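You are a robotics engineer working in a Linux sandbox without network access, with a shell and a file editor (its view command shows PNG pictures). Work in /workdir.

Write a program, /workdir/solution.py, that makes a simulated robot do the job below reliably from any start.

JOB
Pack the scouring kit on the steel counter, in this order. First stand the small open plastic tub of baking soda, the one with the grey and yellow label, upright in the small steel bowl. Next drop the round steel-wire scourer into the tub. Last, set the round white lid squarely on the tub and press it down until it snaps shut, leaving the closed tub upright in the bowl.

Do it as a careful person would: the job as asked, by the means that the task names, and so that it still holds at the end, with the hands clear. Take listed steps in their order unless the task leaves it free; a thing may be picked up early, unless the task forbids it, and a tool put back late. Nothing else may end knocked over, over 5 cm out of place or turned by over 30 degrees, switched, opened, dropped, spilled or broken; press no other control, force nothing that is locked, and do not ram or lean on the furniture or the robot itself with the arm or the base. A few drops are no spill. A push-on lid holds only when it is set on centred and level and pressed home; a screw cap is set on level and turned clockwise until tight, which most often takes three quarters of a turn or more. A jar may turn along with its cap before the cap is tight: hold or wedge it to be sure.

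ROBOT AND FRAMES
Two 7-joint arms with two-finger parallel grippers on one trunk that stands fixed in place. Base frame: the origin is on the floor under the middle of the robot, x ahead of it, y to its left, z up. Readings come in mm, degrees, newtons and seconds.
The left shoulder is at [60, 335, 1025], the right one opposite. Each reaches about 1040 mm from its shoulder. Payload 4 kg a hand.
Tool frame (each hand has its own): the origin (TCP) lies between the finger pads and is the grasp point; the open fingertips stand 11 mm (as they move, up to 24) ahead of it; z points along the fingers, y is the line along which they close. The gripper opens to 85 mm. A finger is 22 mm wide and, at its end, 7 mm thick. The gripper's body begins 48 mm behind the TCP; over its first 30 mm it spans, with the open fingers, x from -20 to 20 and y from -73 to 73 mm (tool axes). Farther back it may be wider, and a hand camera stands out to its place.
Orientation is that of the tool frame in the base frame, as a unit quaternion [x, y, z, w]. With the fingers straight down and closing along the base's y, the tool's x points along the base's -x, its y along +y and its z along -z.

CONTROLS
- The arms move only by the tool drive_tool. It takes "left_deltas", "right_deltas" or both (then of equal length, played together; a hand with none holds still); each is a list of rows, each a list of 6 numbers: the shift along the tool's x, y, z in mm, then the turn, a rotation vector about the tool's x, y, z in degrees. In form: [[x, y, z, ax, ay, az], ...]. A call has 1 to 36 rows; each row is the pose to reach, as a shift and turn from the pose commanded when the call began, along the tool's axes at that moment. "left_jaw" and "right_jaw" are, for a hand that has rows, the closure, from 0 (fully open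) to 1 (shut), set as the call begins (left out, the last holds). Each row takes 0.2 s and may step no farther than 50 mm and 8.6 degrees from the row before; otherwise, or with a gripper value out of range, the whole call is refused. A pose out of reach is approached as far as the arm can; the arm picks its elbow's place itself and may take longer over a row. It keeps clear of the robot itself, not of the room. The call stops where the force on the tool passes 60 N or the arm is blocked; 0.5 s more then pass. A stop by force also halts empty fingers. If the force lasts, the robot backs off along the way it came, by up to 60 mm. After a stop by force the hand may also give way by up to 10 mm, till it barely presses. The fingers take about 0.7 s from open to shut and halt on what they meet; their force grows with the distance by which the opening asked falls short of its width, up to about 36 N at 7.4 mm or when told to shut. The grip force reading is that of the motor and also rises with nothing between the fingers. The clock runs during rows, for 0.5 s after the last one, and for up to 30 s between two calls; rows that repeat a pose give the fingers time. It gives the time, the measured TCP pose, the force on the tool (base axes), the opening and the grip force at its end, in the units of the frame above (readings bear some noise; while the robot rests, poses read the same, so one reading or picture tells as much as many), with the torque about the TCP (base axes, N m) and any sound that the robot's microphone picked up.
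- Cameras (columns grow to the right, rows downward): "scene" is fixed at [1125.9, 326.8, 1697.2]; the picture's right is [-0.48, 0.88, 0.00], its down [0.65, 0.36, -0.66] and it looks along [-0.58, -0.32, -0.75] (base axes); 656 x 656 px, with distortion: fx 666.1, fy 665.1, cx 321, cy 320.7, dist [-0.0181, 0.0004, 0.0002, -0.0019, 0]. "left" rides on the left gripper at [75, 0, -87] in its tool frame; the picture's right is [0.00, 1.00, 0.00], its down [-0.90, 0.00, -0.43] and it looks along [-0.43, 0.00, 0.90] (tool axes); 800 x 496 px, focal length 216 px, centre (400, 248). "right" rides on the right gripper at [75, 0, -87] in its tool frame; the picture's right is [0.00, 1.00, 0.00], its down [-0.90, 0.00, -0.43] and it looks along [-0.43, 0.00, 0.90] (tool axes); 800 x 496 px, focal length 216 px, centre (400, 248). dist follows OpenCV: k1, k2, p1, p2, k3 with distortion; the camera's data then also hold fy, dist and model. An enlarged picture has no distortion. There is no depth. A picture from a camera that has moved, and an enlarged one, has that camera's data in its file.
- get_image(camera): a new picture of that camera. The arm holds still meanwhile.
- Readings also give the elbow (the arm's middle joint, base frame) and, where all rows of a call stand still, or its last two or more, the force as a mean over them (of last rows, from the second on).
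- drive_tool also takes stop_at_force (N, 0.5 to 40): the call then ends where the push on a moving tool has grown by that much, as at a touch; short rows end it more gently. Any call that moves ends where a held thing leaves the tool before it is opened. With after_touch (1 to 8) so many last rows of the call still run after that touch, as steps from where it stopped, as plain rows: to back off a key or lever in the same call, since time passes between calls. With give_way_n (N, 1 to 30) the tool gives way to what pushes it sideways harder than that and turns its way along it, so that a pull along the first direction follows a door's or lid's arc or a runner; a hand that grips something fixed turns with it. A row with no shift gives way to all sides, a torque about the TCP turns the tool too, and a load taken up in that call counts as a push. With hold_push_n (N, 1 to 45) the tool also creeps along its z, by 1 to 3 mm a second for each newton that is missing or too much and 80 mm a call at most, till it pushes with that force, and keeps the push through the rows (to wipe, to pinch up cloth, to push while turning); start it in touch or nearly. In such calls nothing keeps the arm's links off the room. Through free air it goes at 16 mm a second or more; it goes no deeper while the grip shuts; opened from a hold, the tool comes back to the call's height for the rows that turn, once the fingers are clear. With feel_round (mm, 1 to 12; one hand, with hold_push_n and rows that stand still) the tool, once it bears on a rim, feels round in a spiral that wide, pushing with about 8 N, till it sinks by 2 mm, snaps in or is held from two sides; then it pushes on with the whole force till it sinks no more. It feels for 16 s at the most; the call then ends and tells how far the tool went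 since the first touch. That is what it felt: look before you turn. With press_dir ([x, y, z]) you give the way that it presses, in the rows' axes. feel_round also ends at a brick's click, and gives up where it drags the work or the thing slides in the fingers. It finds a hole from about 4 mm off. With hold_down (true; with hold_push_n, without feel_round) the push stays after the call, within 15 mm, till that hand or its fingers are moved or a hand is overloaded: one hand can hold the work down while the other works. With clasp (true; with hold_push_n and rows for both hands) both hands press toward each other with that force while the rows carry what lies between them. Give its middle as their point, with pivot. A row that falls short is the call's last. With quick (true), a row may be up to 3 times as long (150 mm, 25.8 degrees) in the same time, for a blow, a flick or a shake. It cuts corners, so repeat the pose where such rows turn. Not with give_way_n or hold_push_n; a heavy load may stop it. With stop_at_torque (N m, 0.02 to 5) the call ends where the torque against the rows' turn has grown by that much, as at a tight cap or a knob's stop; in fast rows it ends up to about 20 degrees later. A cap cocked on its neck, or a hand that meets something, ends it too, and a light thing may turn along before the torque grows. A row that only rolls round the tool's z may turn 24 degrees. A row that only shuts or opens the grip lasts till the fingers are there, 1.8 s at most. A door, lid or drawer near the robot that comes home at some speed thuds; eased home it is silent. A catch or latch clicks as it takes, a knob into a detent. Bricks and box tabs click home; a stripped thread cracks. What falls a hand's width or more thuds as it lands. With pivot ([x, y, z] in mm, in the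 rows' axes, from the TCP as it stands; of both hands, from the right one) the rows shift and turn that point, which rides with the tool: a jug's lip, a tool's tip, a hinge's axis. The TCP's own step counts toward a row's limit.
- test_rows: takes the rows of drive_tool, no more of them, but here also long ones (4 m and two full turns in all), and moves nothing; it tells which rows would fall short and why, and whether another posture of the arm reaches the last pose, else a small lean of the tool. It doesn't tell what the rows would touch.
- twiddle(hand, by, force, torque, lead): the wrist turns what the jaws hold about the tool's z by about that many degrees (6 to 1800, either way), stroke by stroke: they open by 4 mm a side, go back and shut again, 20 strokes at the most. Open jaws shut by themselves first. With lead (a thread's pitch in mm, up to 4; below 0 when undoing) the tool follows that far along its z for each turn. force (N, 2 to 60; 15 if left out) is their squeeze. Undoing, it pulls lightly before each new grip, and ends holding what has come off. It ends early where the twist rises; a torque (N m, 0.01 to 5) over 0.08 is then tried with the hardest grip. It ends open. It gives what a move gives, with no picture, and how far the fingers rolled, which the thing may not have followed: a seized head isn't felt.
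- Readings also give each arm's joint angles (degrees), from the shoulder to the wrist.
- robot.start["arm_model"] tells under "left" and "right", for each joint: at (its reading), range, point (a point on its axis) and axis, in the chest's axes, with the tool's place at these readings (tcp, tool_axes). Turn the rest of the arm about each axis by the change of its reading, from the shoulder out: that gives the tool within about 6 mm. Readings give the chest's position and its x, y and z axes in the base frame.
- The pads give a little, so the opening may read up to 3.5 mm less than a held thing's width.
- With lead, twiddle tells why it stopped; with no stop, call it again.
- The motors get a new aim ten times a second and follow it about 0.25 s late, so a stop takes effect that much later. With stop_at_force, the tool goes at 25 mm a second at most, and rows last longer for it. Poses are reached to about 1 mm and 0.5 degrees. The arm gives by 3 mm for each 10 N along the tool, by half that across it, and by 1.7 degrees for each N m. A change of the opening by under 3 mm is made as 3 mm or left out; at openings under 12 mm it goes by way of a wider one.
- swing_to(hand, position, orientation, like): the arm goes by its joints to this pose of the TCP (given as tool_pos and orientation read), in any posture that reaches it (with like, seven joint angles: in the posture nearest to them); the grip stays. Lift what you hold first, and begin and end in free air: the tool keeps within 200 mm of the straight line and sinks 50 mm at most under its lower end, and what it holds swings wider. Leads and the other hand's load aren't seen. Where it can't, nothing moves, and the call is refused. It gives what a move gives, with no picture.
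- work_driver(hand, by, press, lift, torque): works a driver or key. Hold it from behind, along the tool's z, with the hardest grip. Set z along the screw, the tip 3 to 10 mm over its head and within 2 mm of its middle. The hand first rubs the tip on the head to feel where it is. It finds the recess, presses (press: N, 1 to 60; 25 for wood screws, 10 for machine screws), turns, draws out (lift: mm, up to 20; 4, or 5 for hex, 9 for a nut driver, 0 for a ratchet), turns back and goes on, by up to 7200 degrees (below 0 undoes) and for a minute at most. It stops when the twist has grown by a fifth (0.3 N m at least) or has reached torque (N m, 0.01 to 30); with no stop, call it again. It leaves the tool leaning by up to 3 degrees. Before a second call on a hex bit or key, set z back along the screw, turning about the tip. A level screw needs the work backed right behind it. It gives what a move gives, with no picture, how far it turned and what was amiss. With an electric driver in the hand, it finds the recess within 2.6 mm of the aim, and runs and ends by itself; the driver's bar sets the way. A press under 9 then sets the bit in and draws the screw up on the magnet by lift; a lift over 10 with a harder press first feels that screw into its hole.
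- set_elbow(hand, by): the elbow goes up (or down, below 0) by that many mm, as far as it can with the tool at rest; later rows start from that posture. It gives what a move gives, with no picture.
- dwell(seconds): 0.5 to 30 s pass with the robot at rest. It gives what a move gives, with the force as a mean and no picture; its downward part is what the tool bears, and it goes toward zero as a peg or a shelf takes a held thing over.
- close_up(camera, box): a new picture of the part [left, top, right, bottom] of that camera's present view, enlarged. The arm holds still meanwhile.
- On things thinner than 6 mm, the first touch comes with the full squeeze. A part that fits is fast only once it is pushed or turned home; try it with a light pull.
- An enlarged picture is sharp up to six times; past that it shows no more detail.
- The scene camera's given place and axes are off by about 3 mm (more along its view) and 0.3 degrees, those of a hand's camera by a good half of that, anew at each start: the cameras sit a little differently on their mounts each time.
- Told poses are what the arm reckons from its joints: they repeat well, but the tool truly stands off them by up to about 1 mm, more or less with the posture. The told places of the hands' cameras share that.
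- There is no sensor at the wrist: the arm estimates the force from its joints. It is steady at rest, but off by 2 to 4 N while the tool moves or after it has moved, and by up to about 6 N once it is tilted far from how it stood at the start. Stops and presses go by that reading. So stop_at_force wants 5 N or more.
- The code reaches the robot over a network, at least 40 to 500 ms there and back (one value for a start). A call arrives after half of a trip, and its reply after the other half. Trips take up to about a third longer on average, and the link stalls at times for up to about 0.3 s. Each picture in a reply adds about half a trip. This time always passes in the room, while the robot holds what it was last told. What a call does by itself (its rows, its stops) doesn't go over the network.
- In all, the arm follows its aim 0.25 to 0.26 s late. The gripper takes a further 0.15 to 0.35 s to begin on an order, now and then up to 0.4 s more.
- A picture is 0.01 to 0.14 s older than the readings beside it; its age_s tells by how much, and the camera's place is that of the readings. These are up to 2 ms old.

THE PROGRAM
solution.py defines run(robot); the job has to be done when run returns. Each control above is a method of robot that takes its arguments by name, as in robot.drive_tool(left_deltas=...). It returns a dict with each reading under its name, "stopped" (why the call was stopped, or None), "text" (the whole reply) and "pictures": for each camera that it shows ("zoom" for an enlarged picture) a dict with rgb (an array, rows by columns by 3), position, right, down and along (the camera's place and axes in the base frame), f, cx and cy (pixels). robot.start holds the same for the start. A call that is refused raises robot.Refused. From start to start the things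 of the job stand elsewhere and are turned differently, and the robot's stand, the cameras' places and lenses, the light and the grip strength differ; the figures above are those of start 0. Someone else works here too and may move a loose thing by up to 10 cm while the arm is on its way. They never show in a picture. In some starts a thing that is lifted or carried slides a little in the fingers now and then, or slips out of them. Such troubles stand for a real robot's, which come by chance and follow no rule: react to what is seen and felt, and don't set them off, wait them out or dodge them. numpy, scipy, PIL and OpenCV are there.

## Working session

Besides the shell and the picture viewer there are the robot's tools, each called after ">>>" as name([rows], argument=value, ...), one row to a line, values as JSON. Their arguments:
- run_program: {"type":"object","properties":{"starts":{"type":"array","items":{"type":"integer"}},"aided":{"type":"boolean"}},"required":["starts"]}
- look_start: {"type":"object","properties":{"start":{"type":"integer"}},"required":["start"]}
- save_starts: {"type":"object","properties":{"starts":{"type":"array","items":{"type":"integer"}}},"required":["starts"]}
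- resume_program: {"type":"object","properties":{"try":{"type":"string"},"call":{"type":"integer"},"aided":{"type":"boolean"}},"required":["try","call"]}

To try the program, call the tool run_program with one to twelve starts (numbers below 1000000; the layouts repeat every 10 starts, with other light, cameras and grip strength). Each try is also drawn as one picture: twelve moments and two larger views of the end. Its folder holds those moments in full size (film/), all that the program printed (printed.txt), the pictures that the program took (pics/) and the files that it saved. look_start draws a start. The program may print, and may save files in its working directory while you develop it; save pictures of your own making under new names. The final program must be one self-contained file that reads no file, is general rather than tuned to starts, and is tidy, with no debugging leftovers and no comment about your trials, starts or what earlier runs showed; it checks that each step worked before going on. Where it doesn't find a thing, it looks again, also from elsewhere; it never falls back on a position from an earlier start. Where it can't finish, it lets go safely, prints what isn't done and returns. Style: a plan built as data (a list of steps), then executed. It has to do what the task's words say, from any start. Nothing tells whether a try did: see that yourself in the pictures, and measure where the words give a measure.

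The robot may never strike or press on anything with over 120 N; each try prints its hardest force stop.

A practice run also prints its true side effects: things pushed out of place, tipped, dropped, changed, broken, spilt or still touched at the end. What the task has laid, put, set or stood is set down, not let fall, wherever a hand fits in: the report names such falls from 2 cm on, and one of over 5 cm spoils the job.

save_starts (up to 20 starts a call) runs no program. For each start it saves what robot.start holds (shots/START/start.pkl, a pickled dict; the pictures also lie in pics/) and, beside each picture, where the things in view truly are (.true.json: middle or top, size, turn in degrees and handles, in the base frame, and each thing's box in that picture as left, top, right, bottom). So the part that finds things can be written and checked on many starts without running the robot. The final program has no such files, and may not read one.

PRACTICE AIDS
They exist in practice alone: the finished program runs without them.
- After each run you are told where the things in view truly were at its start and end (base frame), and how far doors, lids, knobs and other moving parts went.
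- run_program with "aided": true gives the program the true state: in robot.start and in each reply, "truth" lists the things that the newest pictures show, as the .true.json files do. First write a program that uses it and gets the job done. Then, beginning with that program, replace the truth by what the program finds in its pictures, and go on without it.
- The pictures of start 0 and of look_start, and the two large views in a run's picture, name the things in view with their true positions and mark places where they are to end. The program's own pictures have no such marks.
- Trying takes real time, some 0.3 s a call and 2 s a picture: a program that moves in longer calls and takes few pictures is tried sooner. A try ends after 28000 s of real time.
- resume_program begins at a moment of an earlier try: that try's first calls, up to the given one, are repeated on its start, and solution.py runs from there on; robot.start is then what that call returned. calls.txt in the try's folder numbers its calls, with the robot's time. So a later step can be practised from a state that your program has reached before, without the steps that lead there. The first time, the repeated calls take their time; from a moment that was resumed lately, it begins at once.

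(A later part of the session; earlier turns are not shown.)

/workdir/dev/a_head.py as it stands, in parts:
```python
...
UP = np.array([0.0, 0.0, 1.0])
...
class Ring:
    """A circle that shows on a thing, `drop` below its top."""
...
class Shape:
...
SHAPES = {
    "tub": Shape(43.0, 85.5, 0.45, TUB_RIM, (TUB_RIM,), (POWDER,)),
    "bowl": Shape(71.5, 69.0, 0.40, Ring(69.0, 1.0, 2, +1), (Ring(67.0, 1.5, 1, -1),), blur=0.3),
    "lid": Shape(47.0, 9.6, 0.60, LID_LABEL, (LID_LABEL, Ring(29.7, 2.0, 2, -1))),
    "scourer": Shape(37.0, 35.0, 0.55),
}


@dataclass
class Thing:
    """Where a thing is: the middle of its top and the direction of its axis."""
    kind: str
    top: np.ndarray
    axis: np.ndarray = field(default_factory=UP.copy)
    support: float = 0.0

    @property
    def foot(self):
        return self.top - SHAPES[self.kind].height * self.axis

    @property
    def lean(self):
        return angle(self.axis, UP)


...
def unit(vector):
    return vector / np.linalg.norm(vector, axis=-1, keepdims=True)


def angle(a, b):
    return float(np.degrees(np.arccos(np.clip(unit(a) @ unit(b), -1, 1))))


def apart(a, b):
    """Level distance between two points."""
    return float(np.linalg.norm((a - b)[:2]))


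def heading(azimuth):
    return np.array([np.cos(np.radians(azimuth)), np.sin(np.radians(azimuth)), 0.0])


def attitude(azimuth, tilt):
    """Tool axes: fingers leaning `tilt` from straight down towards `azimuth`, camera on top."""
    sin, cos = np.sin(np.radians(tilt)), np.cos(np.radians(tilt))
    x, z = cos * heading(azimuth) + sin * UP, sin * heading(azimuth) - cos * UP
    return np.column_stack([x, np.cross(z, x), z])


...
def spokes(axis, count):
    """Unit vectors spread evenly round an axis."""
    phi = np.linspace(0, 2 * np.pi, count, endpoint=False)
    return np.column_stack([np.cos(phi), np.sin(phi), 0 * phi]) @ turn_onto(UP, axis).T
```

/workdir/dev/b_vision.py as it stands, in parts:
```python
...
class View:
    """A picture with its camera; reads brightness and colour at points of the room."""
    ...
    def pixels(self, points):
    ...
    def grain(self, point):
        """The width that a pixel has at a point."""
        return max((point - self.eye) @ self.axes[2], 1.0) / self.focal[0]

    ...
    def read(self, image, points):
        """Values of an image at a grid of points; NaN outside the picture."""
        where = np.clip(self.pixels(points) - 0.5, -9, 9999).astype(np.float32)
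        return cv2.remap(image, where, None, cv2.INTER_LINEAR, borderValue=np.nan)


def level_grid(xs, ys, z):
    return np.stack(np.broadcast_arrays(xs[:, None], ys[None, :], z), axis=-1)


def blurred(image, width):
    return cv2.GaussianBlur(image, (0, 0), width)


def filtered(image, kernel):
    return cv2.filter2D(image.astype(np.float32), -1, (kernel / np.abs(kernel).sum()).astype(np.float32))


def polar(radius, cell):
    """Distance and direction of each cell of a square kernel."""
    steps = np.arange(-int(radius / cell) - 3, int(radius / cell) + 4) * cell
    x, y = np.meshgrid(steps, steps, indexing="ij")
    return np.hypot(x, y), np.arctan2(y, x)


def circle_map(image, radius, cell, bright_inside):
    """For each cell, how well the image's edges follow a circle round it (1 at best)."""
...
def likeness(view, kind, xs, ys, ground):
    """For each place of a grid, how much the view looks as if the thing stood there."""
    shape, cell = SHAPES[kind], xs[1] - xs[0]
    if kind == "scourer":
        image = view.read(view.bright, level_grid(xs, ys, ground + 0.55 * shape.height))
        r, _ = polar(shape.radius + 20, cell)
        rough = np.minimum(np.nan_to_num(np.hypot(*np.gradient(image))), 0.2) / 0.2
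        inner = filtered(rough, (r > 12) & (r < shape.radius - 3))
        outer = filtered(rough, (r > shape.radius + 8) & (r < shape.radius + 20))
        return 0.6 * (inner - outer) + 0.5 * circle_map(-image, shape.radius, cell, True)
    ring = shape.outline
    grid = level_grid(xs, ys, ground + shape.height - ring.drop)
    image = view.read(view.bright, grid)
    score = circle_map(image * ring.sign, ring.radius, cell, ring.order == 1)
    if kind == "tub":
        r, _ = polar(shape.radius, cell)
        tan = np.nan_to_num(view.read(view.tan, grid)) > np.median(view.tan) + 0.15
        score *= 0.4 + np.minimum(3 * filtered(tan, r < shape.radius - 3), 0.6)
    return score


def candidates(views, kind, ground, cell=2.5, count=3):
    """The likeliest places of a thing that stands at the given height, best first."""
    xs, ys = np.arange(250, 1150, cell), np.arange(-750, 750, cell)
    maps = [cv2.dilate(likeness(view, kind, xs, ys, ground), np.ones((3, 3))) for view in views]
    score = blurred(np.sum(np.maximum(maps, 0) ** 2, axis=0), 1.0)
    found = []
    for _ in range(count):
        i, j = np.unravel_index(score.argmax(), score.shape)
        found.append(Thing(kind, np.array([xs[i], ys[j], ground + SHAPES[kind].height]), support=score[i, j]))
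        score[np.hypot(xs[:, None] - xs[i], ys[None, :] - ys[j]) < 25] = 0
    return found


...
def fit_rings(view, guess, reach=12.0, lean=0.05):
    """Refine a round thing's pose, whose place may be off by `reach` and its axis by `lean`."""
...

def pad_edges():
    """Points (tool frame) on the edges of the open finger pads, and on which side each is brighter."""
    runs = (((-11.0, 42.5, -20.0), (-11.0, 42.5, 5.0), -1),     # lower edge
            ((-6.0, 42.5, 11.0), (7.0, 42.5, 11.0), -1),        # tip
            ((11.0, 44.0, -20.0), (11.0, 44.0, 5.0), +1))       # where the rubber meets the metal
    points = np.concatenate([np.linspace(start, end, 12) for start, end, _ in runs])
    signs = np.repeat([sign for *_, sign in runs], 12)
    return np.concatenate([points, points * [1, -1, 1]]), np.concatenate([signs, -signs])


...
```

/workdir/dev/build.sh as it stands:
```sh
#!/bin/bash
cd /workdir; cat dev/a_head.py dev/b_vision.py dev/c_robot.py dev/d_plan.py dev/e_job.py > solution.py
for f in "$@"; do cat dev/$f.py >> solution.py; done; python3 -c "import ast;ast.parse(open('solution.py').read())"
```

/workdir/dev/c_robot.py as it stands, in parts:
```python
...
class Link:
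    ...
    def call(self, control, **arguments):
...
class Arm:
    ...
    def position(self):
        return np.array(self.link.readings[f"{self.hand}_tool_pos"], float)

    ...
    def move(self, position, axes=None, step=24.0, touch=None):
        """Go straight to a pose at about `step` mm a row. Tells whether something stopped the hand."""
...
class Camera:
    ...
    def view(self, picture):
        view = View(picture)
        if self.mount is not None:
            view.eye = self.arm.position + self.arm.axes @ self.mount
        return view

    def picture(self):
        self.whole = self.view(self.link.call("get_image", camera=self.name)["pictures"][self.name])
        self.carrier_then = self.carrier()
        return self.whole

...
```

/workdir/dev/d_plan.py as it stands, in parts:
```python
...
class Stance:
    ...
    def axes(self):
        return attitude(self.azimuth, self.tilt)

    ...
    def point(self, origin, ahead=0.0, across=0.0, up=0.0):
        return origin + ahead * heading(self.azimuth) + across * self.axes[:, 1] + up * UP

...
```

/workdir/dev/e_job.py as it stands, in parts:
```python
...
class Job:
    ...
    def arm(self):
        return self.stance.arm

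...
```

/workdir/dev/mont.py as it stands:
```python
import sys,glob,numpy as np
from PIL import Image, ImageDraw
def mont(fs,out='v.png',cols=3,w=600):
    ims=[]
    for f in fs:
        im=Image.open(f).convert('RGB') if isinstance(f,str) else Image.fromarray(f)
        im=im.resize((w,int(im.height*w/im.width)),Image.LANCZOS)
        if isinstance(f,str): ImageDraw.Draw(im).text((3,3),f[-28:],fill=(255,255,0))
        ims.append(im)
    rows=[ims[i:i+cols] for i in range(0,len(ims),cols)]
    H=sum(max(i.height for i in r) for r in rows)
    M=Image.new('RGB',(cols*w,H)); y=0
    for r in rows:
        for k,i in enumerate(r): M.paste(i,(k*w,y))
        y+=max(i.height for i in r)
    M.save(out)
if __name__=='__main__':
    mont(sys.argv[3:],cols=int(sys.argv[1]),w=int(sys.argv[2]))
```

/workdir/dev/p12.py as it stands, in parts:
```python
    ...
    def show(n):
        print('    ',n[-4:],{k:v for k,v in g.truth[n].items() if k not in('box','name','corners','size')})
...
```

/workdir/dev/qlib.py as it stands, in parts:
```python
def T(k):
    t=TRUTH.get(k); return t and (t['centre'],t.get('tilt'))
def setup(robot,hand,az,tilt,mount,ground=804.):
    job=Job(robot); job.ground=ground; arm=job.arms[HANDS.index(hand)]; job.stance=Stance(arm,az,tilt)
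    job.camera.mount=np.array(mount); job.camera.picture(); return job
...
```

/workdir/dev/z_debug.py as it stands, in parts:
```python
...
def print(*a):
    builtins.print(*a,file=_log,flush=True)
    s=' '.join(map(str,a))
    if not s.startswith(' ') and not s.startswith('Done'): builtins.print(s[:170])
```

>>> resume_program(try="030_start36", call=33, aided=true)

```text
start 36: the program ran to its end; ended at 74 s after 10 calls; force stops 0; side effects: tub is still touched; picture: runs/032_start36/film.png
truly, at the start (base frame, mm): baking soda tub middle [968.0, -35.0, 847.0], turned -25.0 degrees; small steel bowl middle [771.0, 132.0, 839.0], turned -29.0 degrees; steel scourer middle [814.0, -54.0, 822.0], turned 29.0 degrees
truly, at the end (base frame, mm): baking soda tub middle [964.0, -37.0, 848.0], turned -25.0 degrees; small steel bowl middle [771.0, 132.0, 839.0], turned -29.0 degrees; steel scourer middle [814.0, -54.0, 822.0], turned 29.0 degrees; lid middle [742.0, 300.0, 809.0], turned -90.0 degrees; baked arepa middle [813.0, 35.0, 466.0]
[21.9, 72.8, 5.1, 36.3, 15.3, 18.1, -23.9] [435.0, -185.0, 1147.9] [960.8 -36.1 864.5] [-2.2, 1.2, 3.9] stretch 701 tilt 54.2
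every row is in reach
None None
[21.8, 72.8, 4.8, 36.1, 15.2, 18.8, -23.6] [435.1, -185.8, 1148.9] [960.1 -36.6 864.9] [-1.1, 2.3, -3.1] stretch 702 tilt 53.8
None None
[21.7, 72.8, 4.5, 35.6, 15.2, 19.4, -23.3] [436.0, -186.0, 1149.0] [960.4 -36.3 865.4] [-1.1, 2.2, -3.4] stretch 703 tilt 53.6
None None
[21.7, 72.7, 4.5, 35.6, 15.1, 19.8, -23.2] [434.9, -186.0, 1149.1] [959.2 -35.9 865.3] [-1.1, 2.2, -3.1] stretch 703 tilt 53.4
None None
[21.7, 72.7, 4.2, 35.5, 15.1, 20.3, -22.9] [435.1, -187.0, 1150.0] [958.5 -36.4 865.1] [-0.8, 2.4, -3.2] stretch 703 tilt 52.9
None None
[21.5, 72.6, 4.0, 35.4, 15.0, 20.6, -22.6] [435.8, -186.9, 1149.9] [958.3 -37.4 865.4] [-0.6, 2.5, -2.8] stretch 703 tilt 52.8
stopped in row 2 (right hand): the arm was blocked; the commanded pose is now the measured one None
[21.5, 72.7, 3.8, 35.0, 14.8, 21.3, -22.3] [436.0, -188.0, 1150.1] [957.5 -37.2 865.5] [-1.3, 2.6, -3.1] stretch 704 tilt 52.4
```

```bash
cd /workdir; cat > dev/q7.py <<'E'
def run(robot):
    job=setup(robot,'right',11.25,54,[75,-.8,-85.8]); arm=job.arm; st=job.stance
    J=lambda t='': builtins.print(t,job.link.readings['right_joint angles'],arm.position,job.link.readings['right_contact_force'],'reach',round(apart(arm.position,arm.shoulder)),'tilt',round(angle(arm.axes[:,2],-UP),1),str(job.link.readings['stopped'])[-60:-35],T('tub'))
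    job.cameras['scene'].picture(); p0=arm.position; J()
    for back in (15,30,45,60):
        arm.move(st.point(p0,-back,up=0),st.axes,step=5); J(f'back {back}')
        arm.move(st.point(p0,-back,up=40),st.axes,step=8); J('  up')
        if arm.position[2]>p0[2]+35: break
    r=job.link.call('dwell',seconds=1); builtins.print(r['right_mean force'])
    for back in (20,10,0,-10):
        arm.move(st.point(p0,-back,up=30),st.axes,step=5); J(f'at {back}')
        arm.move(st.point(p0,-back,up=60),st.axes,step=8); J('  up')
E
dev/build.sh z_debug qlib q7; grep -n -B3 -A3 "load" runs/026_start26/log.txt | head -12 | cut -c1-150; grep -h "  8[23].* .* " runs/030_start3*/log.txt | grep -v see | head -12
```

```text
11-   [23] see tub 0.95 [967.8 -35.6 846.5] lean [0.9 0.2] err [-0.2 -0.6 -0.5] tilt 0 
12-   [27] stop [951.7, -39.8, 869.6] F [-1.0, -0.6, -1.7] w 82.4 30.9 the arm was blocked; the commanded pose  
13-   [28] see tub 0.96 [956.2 -39.  850. ] lean [6.8 1.5] err [ 0.2 -1.  -0. ] tilt 6 
14:     load [ 9.7  0.  22.8] w 82.4 gf 30.9
15-   [31] see bowl 0.73 [770.2 130.7 839.2] lean [ 0. -0.] err [-0.8 -1.3  0.2] tilt 0 
16-   [33] see bowl 0.78 [769.3 132.7 839.1] lean [ 0. -0.] err [-1.7  0.7  0.1] tilt 0 
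17- [33] stance ('bowl',) right 30.0 54 ground 806.8 joints [ 72.  38.  34.  99.  14.  -3. -39.]
18-   [35] see tub 0.96 [770.7 131.  952.6] lean [-0.1 -0.1] err [ 0.7 -1.  -0.4] tilt 1 
19:     load [ 7.1  0.1 23.7] w 82.4 gf 31.2
20-   [37] see tub 0.97 [768.6 131.4 867.6] lean [ 0.2 -0. ] err [ 0.6 -0.6 -0.4] tilt 1 
21:     load [ 7.2  0.1 23.9] w 82.4 gf 30.5
22-   [39] stop [764.5, 128.7, 871.9] F [-1.3, -0.2, -0.7] w 82.4 31.1 the force on the tool changed by as much 
  83.6 22.7 -90.0 33.75
  83.3 26.5 -90.0 -11.25
  83.2 28.9 -90.0 -33.75
  83.2 29.6 -90.0 -11.25
  83.5 35.7 -90.0 -33.75
  82.5 28.5 -90.0 11.25
  82.8 27.9 -90.0 -33.75
  82.8 35.3 -90.0 -33.75
  83.2 21.2 -90.0 -33.75
```

>>> resume_program(try="030_start36", call=33, aided=true)

```text
start 36: the program ran to its end; ended at 93 s after 15 calls; force stops 0; side effects: tub is still touched; picture: runs/033_start36/film.png
truly, at the start (base frame, mm): baking soda tub middle [968.0, -35.0, 847.0], turned -25.0 degrees; small steel bowl middle [771.0, 132.0, 839.0], turned -29.0 degrees; steel scourer middle [814.0, -54.0, 822.0], turned 29.0 degrees
truly, at the end (base frame, mm): baking soda tub middle [969.0, -36.0, 849.0], turned -24.0 degrees; small steel bowl middle [771.0, 132.0, 839.0], turned -29.0 degrees; steel scourer middle [814.0, -54.0, 822.0], turned 29.0 degrees; lid middle [742.0, 300.0, 809.0], turned -90.0 degrees; baked arepa middle [813.0, 35.0, 466.0]
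 [21.9, 72.8, 5.1, 36.3, 15.3, 18.1, -23.9] [960.8 -36.1 864.5] [-2.2, 1.2, 3.9] reach 949 tilt 54.2  ([968.0, -35.0, 847.0], 0)
back 15 [22.2, 70.1, 5.6, 42.4, 15.5, 15.1, -24.4] [947.1 -39.4 864.3] [0.7, 1.5, 2.7] reach 935 tilt 53.8  ([954.0, -38.0, 847.0], 0)
  up [22.1, 68.8, 4.7, 42.1, 15.0, 18.4, -23.6] [941.  -39.8 874.1] [-1.2, 2.4, -3.7] reach 929 tilt 52.1  arm was blocked; the com ([948.0, -39.0, 856.0], 2)
back 30 [23.9, 67.3, 8.6, 49.3, 15.2, 10.9, -26.9] [931.3 -42.5 864.4] [-1.1, 2.8, -1.6] reach 919 tilt 54.0  ([939.0, -42.0, 847.0], 0)
  up [23.3, 64.4, 6.7, 48.2, 15.2, 15.0, -25.1] [930.7 -41.4 902.4] [-1.5, 2.0, -4.1] reach 919 tilt 53.8  ([938.0, -41.0, 885.0], 0)
[-1.49, 2.02, -3.79]
at 20 [22.4, 66.7, 5.5, 45.0, 15.2, 15.4, -23.8] [941.4 -40.2 894. ] [-1.5, 2.3, -3.9] reach 929 tilt 54.2  ([949.0, -39.0, 877.0], 1)
  up [22.3, 64.6, 4.7, 43.0, 15.0, 19.6, -22.8] [941.9 -39.7 929.3] [-0.7, 2.0, -1.4] reach 930 tilt 54.3  ([949.0, -39.0, 912.0], 1)
at 10 [21.9, 68.8, 4.9, 40.7, 14.7, 17.9, -23.2] [950.3 -38.4 889.6] [-1.8, 1.4, -2.1] reach 938 tilt 53.9  ([958.0, -38.0, 872.0], 0)
  up [21.5, 68.4, 3.4, 38.2, 14.3, 22.5, -21.1] [948.5 -39.5 899.3] [-1.1, 1.8, -2.8] reach 936 tilt 52.2  arm was blocked; the com ([955.0, -39.0, 882.0], 1)
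at 0 [21.5, 70.9, 3.9, 35.4, 14.2, 21.3, -21.8] [959.7 -35.5 891.2] [-0.6, 2.3, -3.3] reach 948 tilt 53.8  ([967.0, -35.0, 874.0], 0)
  up [20.8, 71.8, 2.2, 33.7, 13.7, 24.6, -19.1] [955.5 -39.5 877.9] [-0.9, 2.0, -3.0] reach 943 tilt 51.2  arm was blocked; the com ([962.0, -39.0, 860.0], 3)
at -10 [20.8, 74.8, 2.7, 30.4, 13.5, 23.3, -19.5] [966.8 -35.8 864.6] [-1.2, 2.3, -1.3] reach 955 tilt 52.7  arm was blocked; the com ([974.0, -35.0, 847.0], 1)
  up [20.6, 74.9, 1.8, 28.2, 12.8, 27.4, -17.8] [962.7 -36.9 866.1] [-1.2, 1.8, -1.5] reach 951 tilt 50.6  arm was blocked; the com ([969.0, -36.0, 848.0], 3)
```

```bash
cd /workdir
cd runs/028_start27/pics; ls *.png | sed -n 18,48p | tr '\n' ' '; python3 /workdir/dev/mont.py 3 520 $(ls *.png | sed -n '26,28p;32,34p'); mv v.png /workdir/v.png
```

```text
042_zoom.png 044_zoom.png 045_left.png 046_right.png 047_scene.png 048_zoom.png 049_zoom.png 050_zoom.png 051_zoom.png 052_zoom.png 053_zoom.png 054_zoom.png 056_zoom.png 057_zoom.png 062_left.png 063_right.png 064_scene.png 065_zoom.png 066_zoom.png 067_zoom.png 068_zoom.png 069_zoom.png 070_zoom.png 071_zoom.png 072_zoom.png 074_zoom.png 078_left.png 079_right.png 080_scene.png 081_zoom.png 082_zoom.png 
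```

View /workdir/v.png

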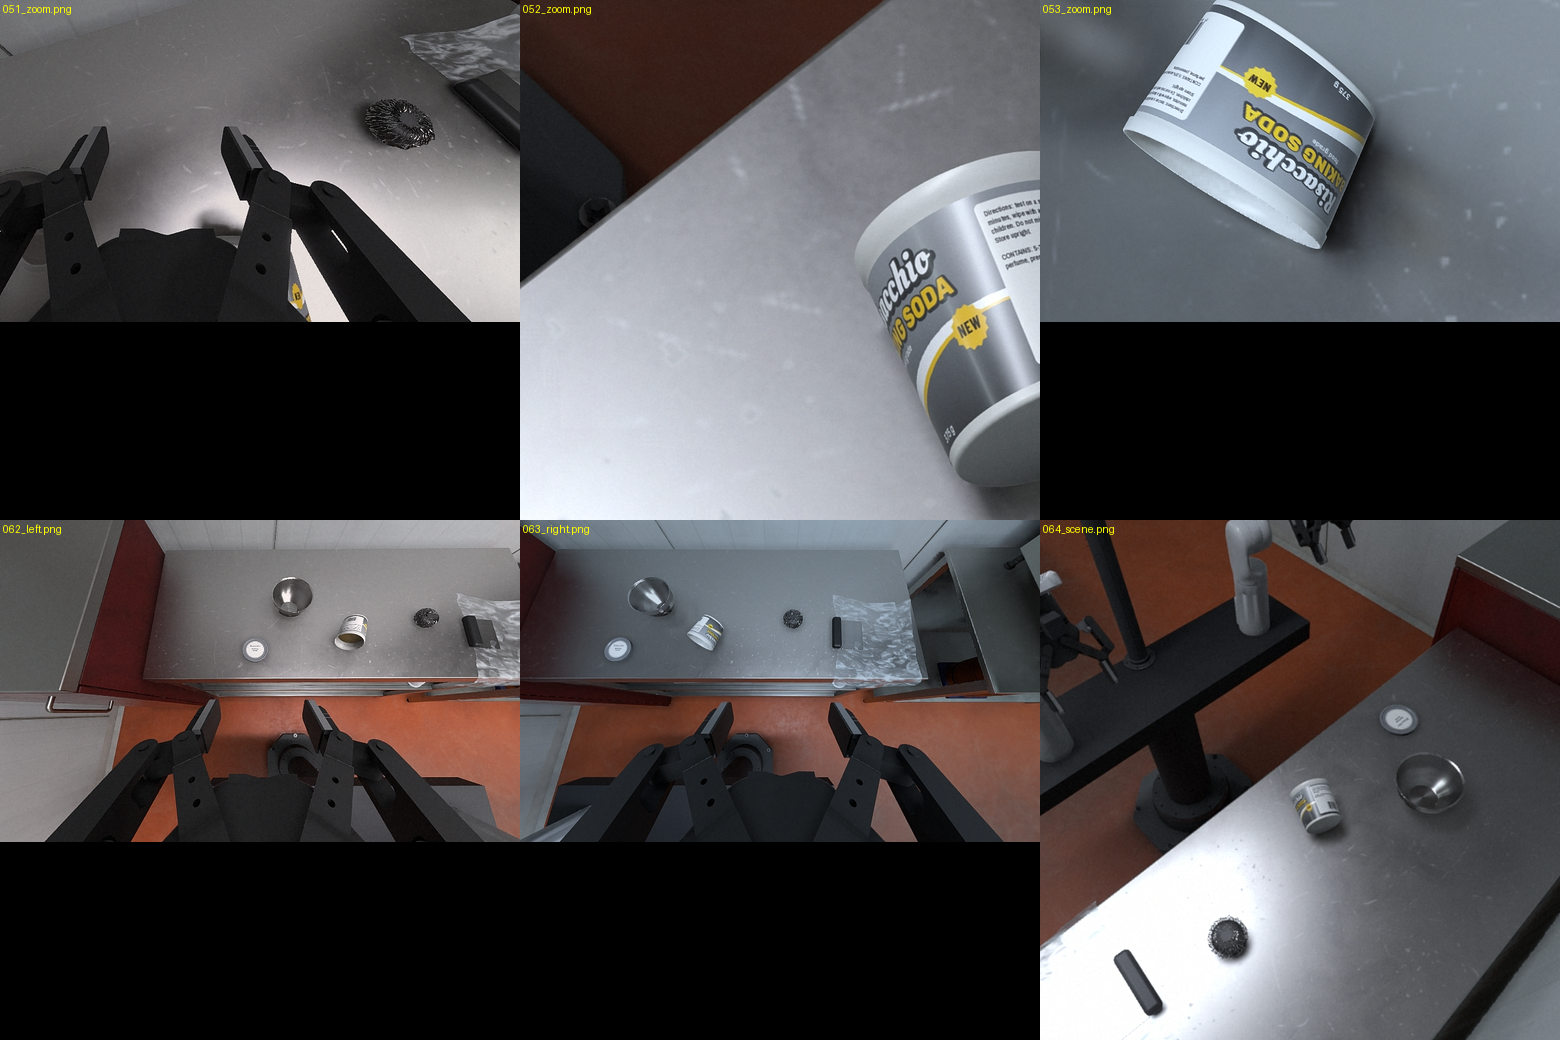

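```bash
cd /workdir; cat > dev/vlib.py <<'E'
import json,glob,sys,numpy as np
from PIL import Image, ImageDraw
sys.path.insert(0,'/workdir/dev'); from mont import mont
exec(open('/workdir/dev/a_head.py').read()+open('/workdir/dev/b_vision.py').read())
np.set_printoptions(precision=1,suppress=True,linewidth=170)
def load(f):
    d=json.load(open(f[:-4]+'.json')); d['rgb']=np.array(Image.open(f).convert('RGB')); v=View(d); v.rgb=d['rgb']; return v
def draw(v,pts,col=(255,0,0),im=None):
    im=im or Image.fromarray(v.rgb); d=ImageDraw.Draw(im)
    for x,y in v.pixels(pts.reshape(-1,3)): d.ellipse([x-1.2,y-1.2,x+1.2,y+1.2],fill=col)
    return im
E
cat > dev/t14.py <<'E'
exec(open('/workdir/dev/vlib.py').read())
print(open('runs/028_start27/pics/053_zoom.json').read()[:400])
ims=[]
for f,c in (('runs/028_start27/pics/012_zoom.png',(827,-165)),('runs/028_start27/pics/010_zoom.png',(827,-165)),('runs/028_start29/pics/010_zoom.png',(731,-91)),('runs/028_start30/pics/010_zoom.png',(787,-154))):
    try: v=load(f)
    except Exception as e: print(e); continue
    t=fit_rings(v,Thing('tub',np.array([*c,889.5]))); print(f,t.top,t.support)
    if t.support<.5: continue
    im=None
    for r,d in ((43,0),(41.3,15),(37.6,80),(37,85.5)): im=draw(v,t.top-d*UP+r*spokes(UP,60),im=im)
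    ims.append(np.array(im.crop((200,60,600,460))))
mont(ims,cols=3,w=530)
E
python3 dev/t14.py; ls runs/028_start27/pics | head -24 | tr '\n' ' '
```

```text
{"position": [361.0, -439.9, 1310.7], "right": [0.0002, -1.0, 0.0001], "down": [-1.0, -0.0002, 0.006], "along": [-0.006, -0.0001, -1.0], "f": 1287.5, "cx": 1468.7, "cy": 1062.9, "age_s": 0.04}
runs/028_start27/pics/012_zoom.png [ 827.  -165.   889.5] 0.0
runs/028_start27/pics/010_zoom.png [ 826.2 -167.7  890.2] 1.0
runs/028_start29/pics/010_zoom.png [728.2 -92.5 890.7] 0.9833333333333333
runs/028_start30/pics/010_zoom.png [ 783.4 -153.3  893.6] 1.0
000_left.json 000_left.png 000_right.json 000_right.png 000_scene.json 000_scene.png 005_left.json 005_left.png 006_right.json 006_right.png 007_scene.json 007_scene.png 008_zoom.json 008_zoom.png 009_zoom.json 009_zoom.png 010_zoom.json 010_zoom.png 012_zoom.json 012_zoom.png 013_zoom.json 013_zoom.png 014_zoom.json 014_zoom.png 
```

View /workdir/v.png

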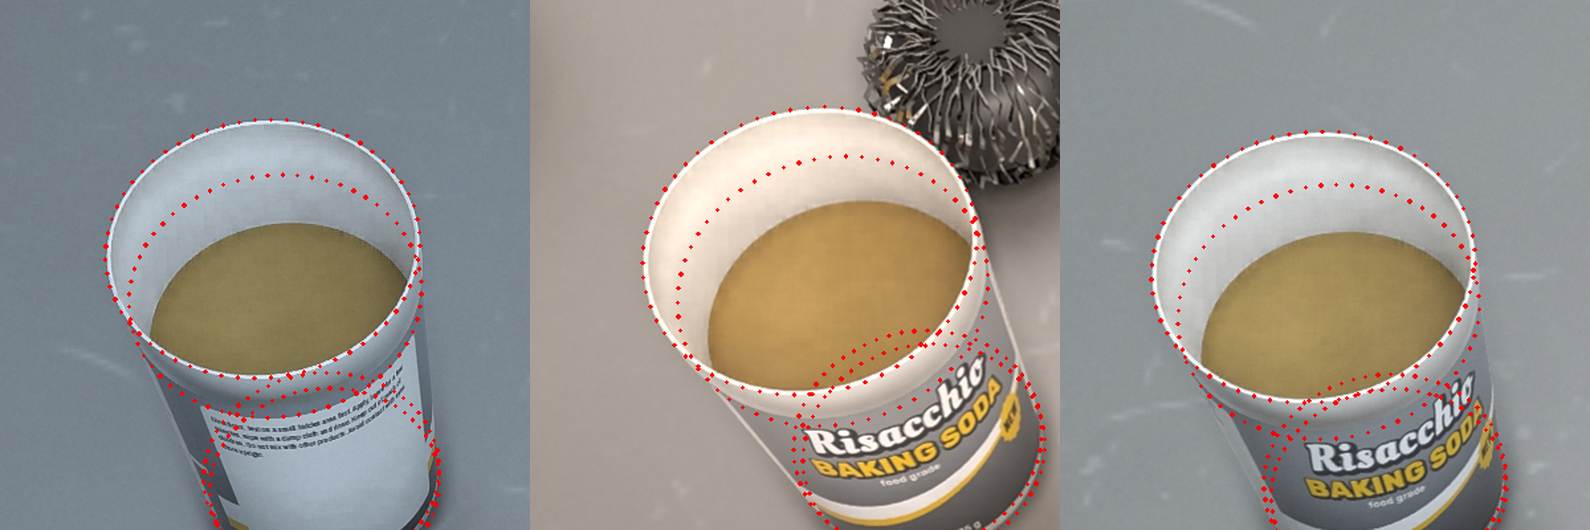

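```bash
cd /workdir; python3 - <<'E'
def edit(p,*pairs):
    s=open(p).read()
    for a,b in pairs:
        assert s.count(a)==1,a
        s=s.replace(a,b)
    open(p,'w').write(s)
open('dev/ed.py','w').write('''def edit(p,*pairs):
    p='/workdir/dev/'+p; s=open(p).read()
    for a,b in pairs:
        assert s.count(a)==1,(s.count(a),a)
        s=s.replace(a,b)
    open(p,'w').write(s)
''')
edit('dev/a_head.py',('''    "scourer": Shape(37.0, 35.0, 0.55),
}
''','''    "scourer": Shape(37.0, 35.0, 0.55),
    "fallen tub": Shape(43.0, 85.5, 0.40, None, (Ring(43.0, 0.0, 1, 0), Ring(41.5, 12.0, 1, +1),
                                                 Ring(38.0, 80.0, 1, -1), Ring(37.3, 85.5, 1, 0))),
    "upturned lid": Shape(47.0, 9.6, 0.45, Ring(45.2, 0.0, 2, +1), (Ring(46.9, 0.0, 1, +1), Ring(43.6, 0.0, 1, -1))),
}
'''),('''    @property
    def lean(self):''','''    @property
    def middle(self):
        return (self.top + self.foot) / 2

    @property
    def lean(self):'''))
edit('dev/b_vision.py',('''def pad_edges():''','''def fallen_tub(middle, azimuth):
    axis = unit(heading(azimuth) + 0.07 * UP)
    return Thing("fallen tub", middle + SHAPES["tub"].height / 2 * axis, axis)


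def fallen_edges(view, tub):
    """Points on a fallen tub's edges in sight, the way across each edge, and to which side it gets brighter."""
    rings, sight, edges = SHAPES[tub.kind].rings, view.eye - tub.middle, []
    for ring, outward in zip(rings, (1, 0, 0, -1)):
        for spoke in spokes(tub.axis, 48):
            point = tub.top - ring.drop * tub.axis + ring.radius * spoke
            if unit(view.eye - point) @ spoke > 0.15 or outward * (view.eye - point) @ tub.axis > 0:
                edges.append((point, np.cross(spoke, tub.axis), ring.sign))
    towards = sight - sight @ tub.axis * tub.axis
    graze = min(rings[1].radius / np.linalg.norm(towards), 1.0)
    for side, share in product((1, -1), np.linspace(0, 1, 18)):
        spoke = graze * unit(towards) + side * np.sqrt(1 - graze**2) * np.cross(tub.axis, unit(towards))
        radius, drop = (np.interp(share, [0, 1], [getattr(r, key) for r in rings[1:3]]) for key in ("radius", "drop"))
        edges.append((tub.top - drop * tub.axis + radius * spoke, tub.axis, 0))
    return (np.array(column) for column in zip(*edges))


def fit_fallen(view, guess, reach=12.0, turn=15.0):
    """Try places and headings round a guess for a tub on its side; support is how well its edges show."""
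    middle, azimuth = guess.middle, np.degrees(np.arctan2(guess.axis[1], guess.axis[0]))
    for cell in (3.0, 1.0, 0.4):
        width = max(0.5 * cell + 0.3, 1.0 * view.grain(middle)) / view.grain(middle)
        down, right = np.gradient(blurred(view.bright, width) * width)
        span = np.arange(-reach, reach + cell / 2, cell)
        shifts, fits = level_grid(span, span, 0.0).reshape(-1, 3), []
        for trial in azimuth + np.arange(-turn, turn + cell, 2 * cell):
            points, ways, signs = fallen_edges(view, fallen_tub(middle, trial))
            across = 1j * unit(view.pixels(points + ways) - view.pixels(points)) @ [1, 1j]
            grid = points + shifts[:, None]
            slope = np.nan_to_num(view.read(right, grid) + 1j * view.read(down, grid)) / across
            slope /= np.hypot(abs(slope), 0.012)
            scores = np.where(signs, signs * slope.real, (slope * slope).real).mean(axis=1)
            fits.append((scores.max(), trial, middle + shifts[scores.argmax()]))
        support, azimuth, middle = max(fits, key=lambda fit: fit[0])
        reach, turn = 1.2 * cell, 2 * cell
    return replace(fallen_tub(middle, azimuth), support=float(support))


def pad_edges():'''))
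E
cat > dev/t15.py <<'E'
exec(open('/workdir/dev/vlib.py').read())
import time
ims=[]; c=np.array([671,-31,844.3])
for f in sorted(glob.glob('runs/028_start27/pics/*_zoom.png'))[14:60]:
    v=load(f); px=v.pixels(c+60*spokes(UP,8))
    if (px<-30).any() or (px>v.size+30).any(): continue
    t0=time.time(); t=fit_fallen(v,fallen_tub(c+[12,-15,0],0),reach=30,turn=180)
    print(f[-12:],t.middle,round(np.degrees(np.arctan2(t.axis[1],t.axis[0])),1),round(t.support,2),round(time.time()-t0,1))
    p,w,s=fallen_edges(v,t); ims.append(np.array(draw(v,p)))
mont(ims[:6],cols=3,w=530)
E
python3 dev/t15.py
```

```text
053_zoom.png [670.8 -34.6 844.3] 154.8 0.83 1.2
065_zoom.png [670.6 -32.  844.3] 155.6 0.8 1.2
067_zoom.png [670.4 -33.4 844.3] 155.6 0.84 1.2
068_zoom.png [670.6 -32.  844.3] 155.6 0.79 1.2
070_zoom.png [670.4 -33.4 844.3] 155.6 0.84 1.1
071_zoom.png [670.4 -33.4 844.3] 155.6 0.85 1.1
074_zoom.png [670.6 -32.  844.3] 155.6 0.79 1.2
081_zoom.png [672.  -35.4 844.3] 155.6 0.92 1.2
098_zoom.png [670.8 -33.  844.3] 155.6 0.8 1.2
099_zoom.png [674.8 -37.4 844.3] 156.8 0.7 1.3
100_zoom.png [671.4 -31.6 844.3] 155.6 0.76 1.2
111_zoom.png [670.8 -33.  844.3] 154.8 0.79 1.3
112_zoom.png [674.8 -38.2 844.3] 157.6 0.7 1.3
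113_zoom.png [671.8 -31.6 844.3] 155.6 0.75 1.2
126_zoom.png [670.6 -32.  844.3] 155.6 0.79 1.2
```

View /workdir/v.png

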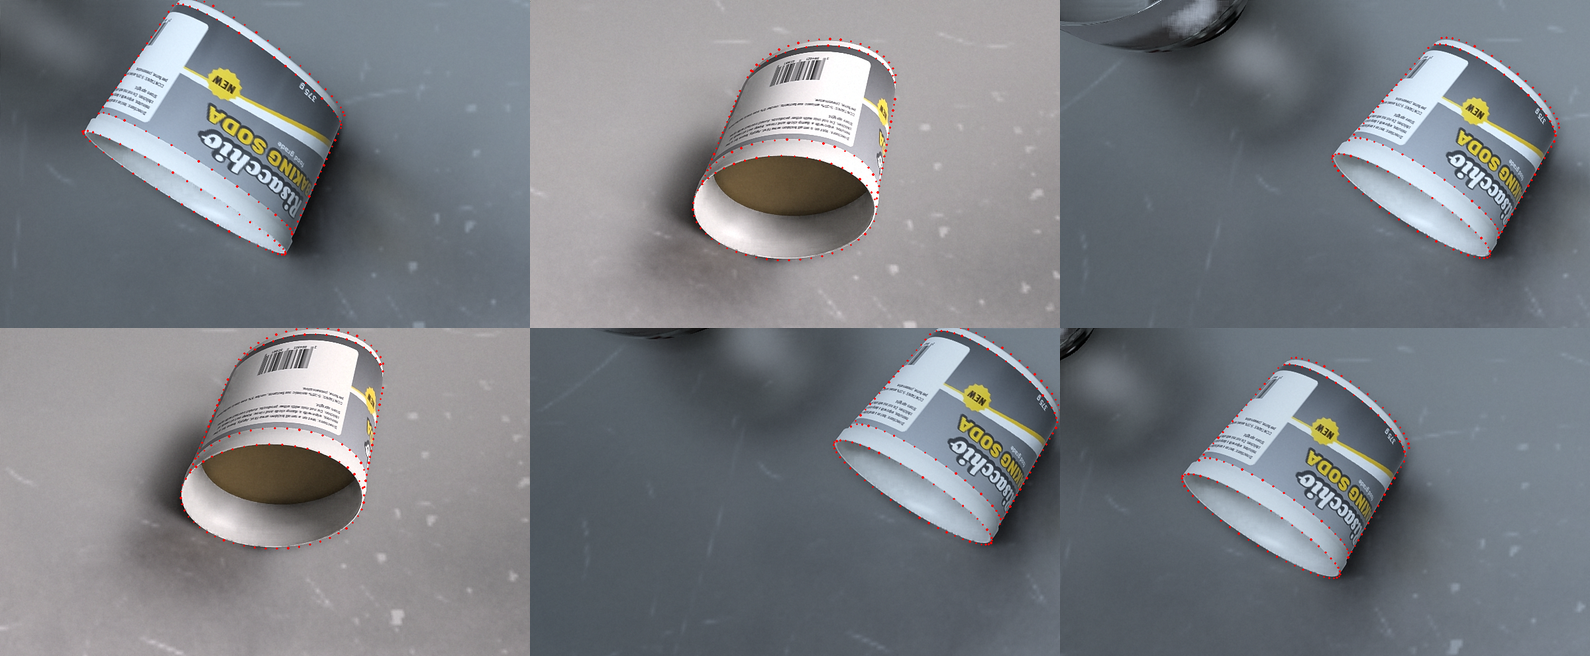

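```bash
cd /workdir; python3 - <<'E'
import sys; sys.path.insert(0,'dev'); from ed import edit
edit('b_vision.py',('''    if kind == "scourer":
        image = view.read(view.bright, level_grid(xs, ys, ground + 0.55 * shape.height))
        r, _ = polar(shape.radius + 20, cell)
        rough = np.minimum(np.nan_to_num(np.hypot(*np.gradient(image))), 0.2) / 0.2
        inner = filtered(rough, (r > 12) & (r < shape.radius - 3))
        outer = filtered(rough, (r > shape.radius + 8) & (r < shape.radius + 20))
        return 0.6 * (inner - outer) + 0.5 * circle_map(-image, shape.radius, cell, True)
''','''    if kind in ("scourer", "fallen tub"):
        image = view.read(view.bright, level_grid(xs, ys, ground + 0.55 * shape.height))
        gap = 8 if kind == "scourer" else 22
        r, _ = polar(shape.radius + gap + 12, cell)
        rough = np.minimum(np.nan_to_num(np.hypot(*np.gradient(image))), 0.2) / 0.2
        inner = filtered(rough, (r > 12) & (r < shape.radius - 3))
        outer = filtered(rough, (r > shape.radius + gap) & (r < shape.radius + gap + 12))
        dark = circle_map(-image, shape.radius, cell, True) if kind == "scourer" else 0.0
        return 0.6 * (inner - outer) + 0.5 * dark
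'''),('''def candidates(views, kind, ground, cell=2.5, count=3):
    """The likeliest places of a thing that stands at the given height, best first."""''','''def candidates(views, kind, ground, taken=(), cell=2.5, count=3):
    """The likeliest places of a thing that stands at the given height, clear of the `taken` ones, best first."""'''),
('''    found = []
    for _ in range(count):
        i, j = np.unravel_index(score.argmax(), score.shape)
        found.append(Thing(kind, np.array([xs[i], ys[j], ground + SHAPES[kind].height]), support=score[i, j]))
        score[np.hypot(xs[:, None] - xs[i], ys[None, :] - ys[j]) < 25] = 0
    return found
''','''    for thing in taken:
        score[np.hypot(xs[:, None] - thing.top[0], ys[None, :] - thing.top[1]) < SHAPES[thing.kind].radius + 15] = 0
    found = []
    for _ in range(count):
        i, j = np.unravel_index(score.argmax(), score.shape)
        found.append(replace(resting(kind, np.array([xs[i], ys[j], ground])), support=score[i, j]))
        score[np.hypot(xs[:, None] - xs[i], ys[None, :] - ys[j]) < 25] = 0
    return found
'''),('''def fallen_tub(middle, azimuth):
    axis = unit(heading(azimuth) + 0.07 * UP)
    return Thing("fallen tub", middle + SHAPES["tub"].height / 2 * axis, axis)


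''',''))
edit('a_head.py',('''def attitude(azimuth, tilt):''','''def bearing(vector):
    return float(np.degrees(np.arctan2(vector[1], vector[0])))


def fallen_tub(middle, azimuth):
    axis = unit(heading(azimuth) + 0.07 * UP)
    return Thing("fallen tub", middle + SHAPES["tub"].height / 2 * axis, axis)


def resting(kind, place):
    """A thing as it rests on a place."""
    return fallen_tub(place + 40.3 * UP, 0.0) if kind == "fallen tub" else Thing(kind, place + SHAPES[kind].height * UP)


def attitude(azimuth, tilt):'''))
edit('b_vision.py',('np.degrees(np.arctan2(guess.axis[1], guess.axis[0]))','bearing(guess.axis)'))
E
cat > dev/t16.py <<'E'
exec(open('/workdir/dev/vlib.py').read())
def T(k,x,y): return resting(k,np.array([x,y,804.]))
for run,kind,c,taken in (('028_start27','fallen tub',(671,-31),[T('bowl',798,170),T('lid',624,300),T('scourer',741,-327)]),('026_start27','upturned lid',(712,266),[T('bowl',792,170)])):
    sc=sorted(glob.glob(f'runs/{run}/pics/*_scene.png'))[2:8]
    for f in sc:
        n=int(f[-13:-10]); 
        try: vs=[load(f[:-13]+f'{n-2:03d}_left.png'),load(f[:-13]+f'{n-1:03d}_right.png'),load(f)]
        except Exception as e: print(e); continue
        print(kind,n,[(tuple(np.round(t.middle[:2]-c).astype(int).tolist()),round(float(t.support),2)) for t in candidates(vs,kind,805,taken)])
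ims=[]
for f in sorted(glob.glob('runs/026_start27/pics/*_zoom.png'))[38:70]:
    v=load(f); g=T('upturned lid',716,262); g.top[2]+=3; px=v.pixels(g.top+40*spokes(UP,8))
    if (px<0).any() or (px>v.size).any(): continue
    t=fit_rings(v,g,lean=5.); print(f[-12:],t.middle,np.degrees(t.axis[:2]),round(t.support,2),'| level',round(fit_rings(v,g).support,2)); ims.append(np.array(draw(v,t.top+46.9*spokes(t.axis,60))))
mont(ims[:6],cols=3,w=530)
E
python3 dev/t16.py
```

```text
fallen tub 47 [((74, -244), 0.15), ((26, -24), 0.08), ((99, -252), 0.08)]
fallen tub 64 [((42, -252), 0.2), ((29, -22), 0.13), ((4, -4), 0.12)]
fallen tub 80 [((59, -244), 0.18), ((4, -14), 0.13), ((26, -26), 0.11)]
fallen tub 97 [((2, -2), 0.18), ((24, -14), 0.15), ((54, -246), 0.12)]
[Errno 2] No such file or directory: 'runs/028_start27/pics/108_left.json'
fallen tub 125 [((46, -249), 0.18), ((29, -22), 0.15), ((4, -4), 0.14)]
upturned lid 137 [((-2, -6), 1.04), ((0, 19), 0.35), ((-267, -448), 0.27)]
upturned lid 153 [((-4, -4), 1.02), ((140, -21), 0.47), ((-20, -24), 0.28)]
upturned lid 168 [((0, -4), 0.99), ((116, 6), 0.4), ((-7, -28), 0.33)]
upturned lid 183 [((-4, -4), 0.75), ((-274, -446), 0.41), ((-374, -151), 0.25)]
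upturned lid 195 [((-4, -4), 0.75), ((-272, -446), 0.3), ((-377, -156), 0.24)]
upturned lid 210 [((-4, -6), 1.03), ((140, -24), 0.5), ((-424, -274), 0.32)]
154_zoom.png [717.8 264.9 799.7] [-0.1  0. ] 0.5 | level 0.5
155_zoom.png [707.8 277.1 782. ] [-0.3  0.3] 0.35 | level 0.35
156_zoom.png [720.  275.4 798. ] [-0.3 -0.2] 0.52 | level 0.5
169_zoom.png [714.  261.6 799.9] [0.3 0.3] 0.51 | level 0.52
170_zoom.png [707.7 277.3 781.7] [-0.3  0.2] 0.35 | level 0.36
171_zoom.png [716.9 278.2 797.6] [-0.3 -0.1] 0.39 | level 0.39
184_zoom.png [716.6 267.3 798. ] [-0.1 -0.5] 0.5 | level 0.5
185_zoom.png [708.  276.6 782.5] [0.3 0.2] 0.35 | level 0.12
186_zoom.png [716.3 273.4 796.5] [-0.3 -0.2] 0.48 | level 0.47
187_zoom.png [716.6 267.3 798.1] [-0.  -0.4] 0.5 | level 0.51
```

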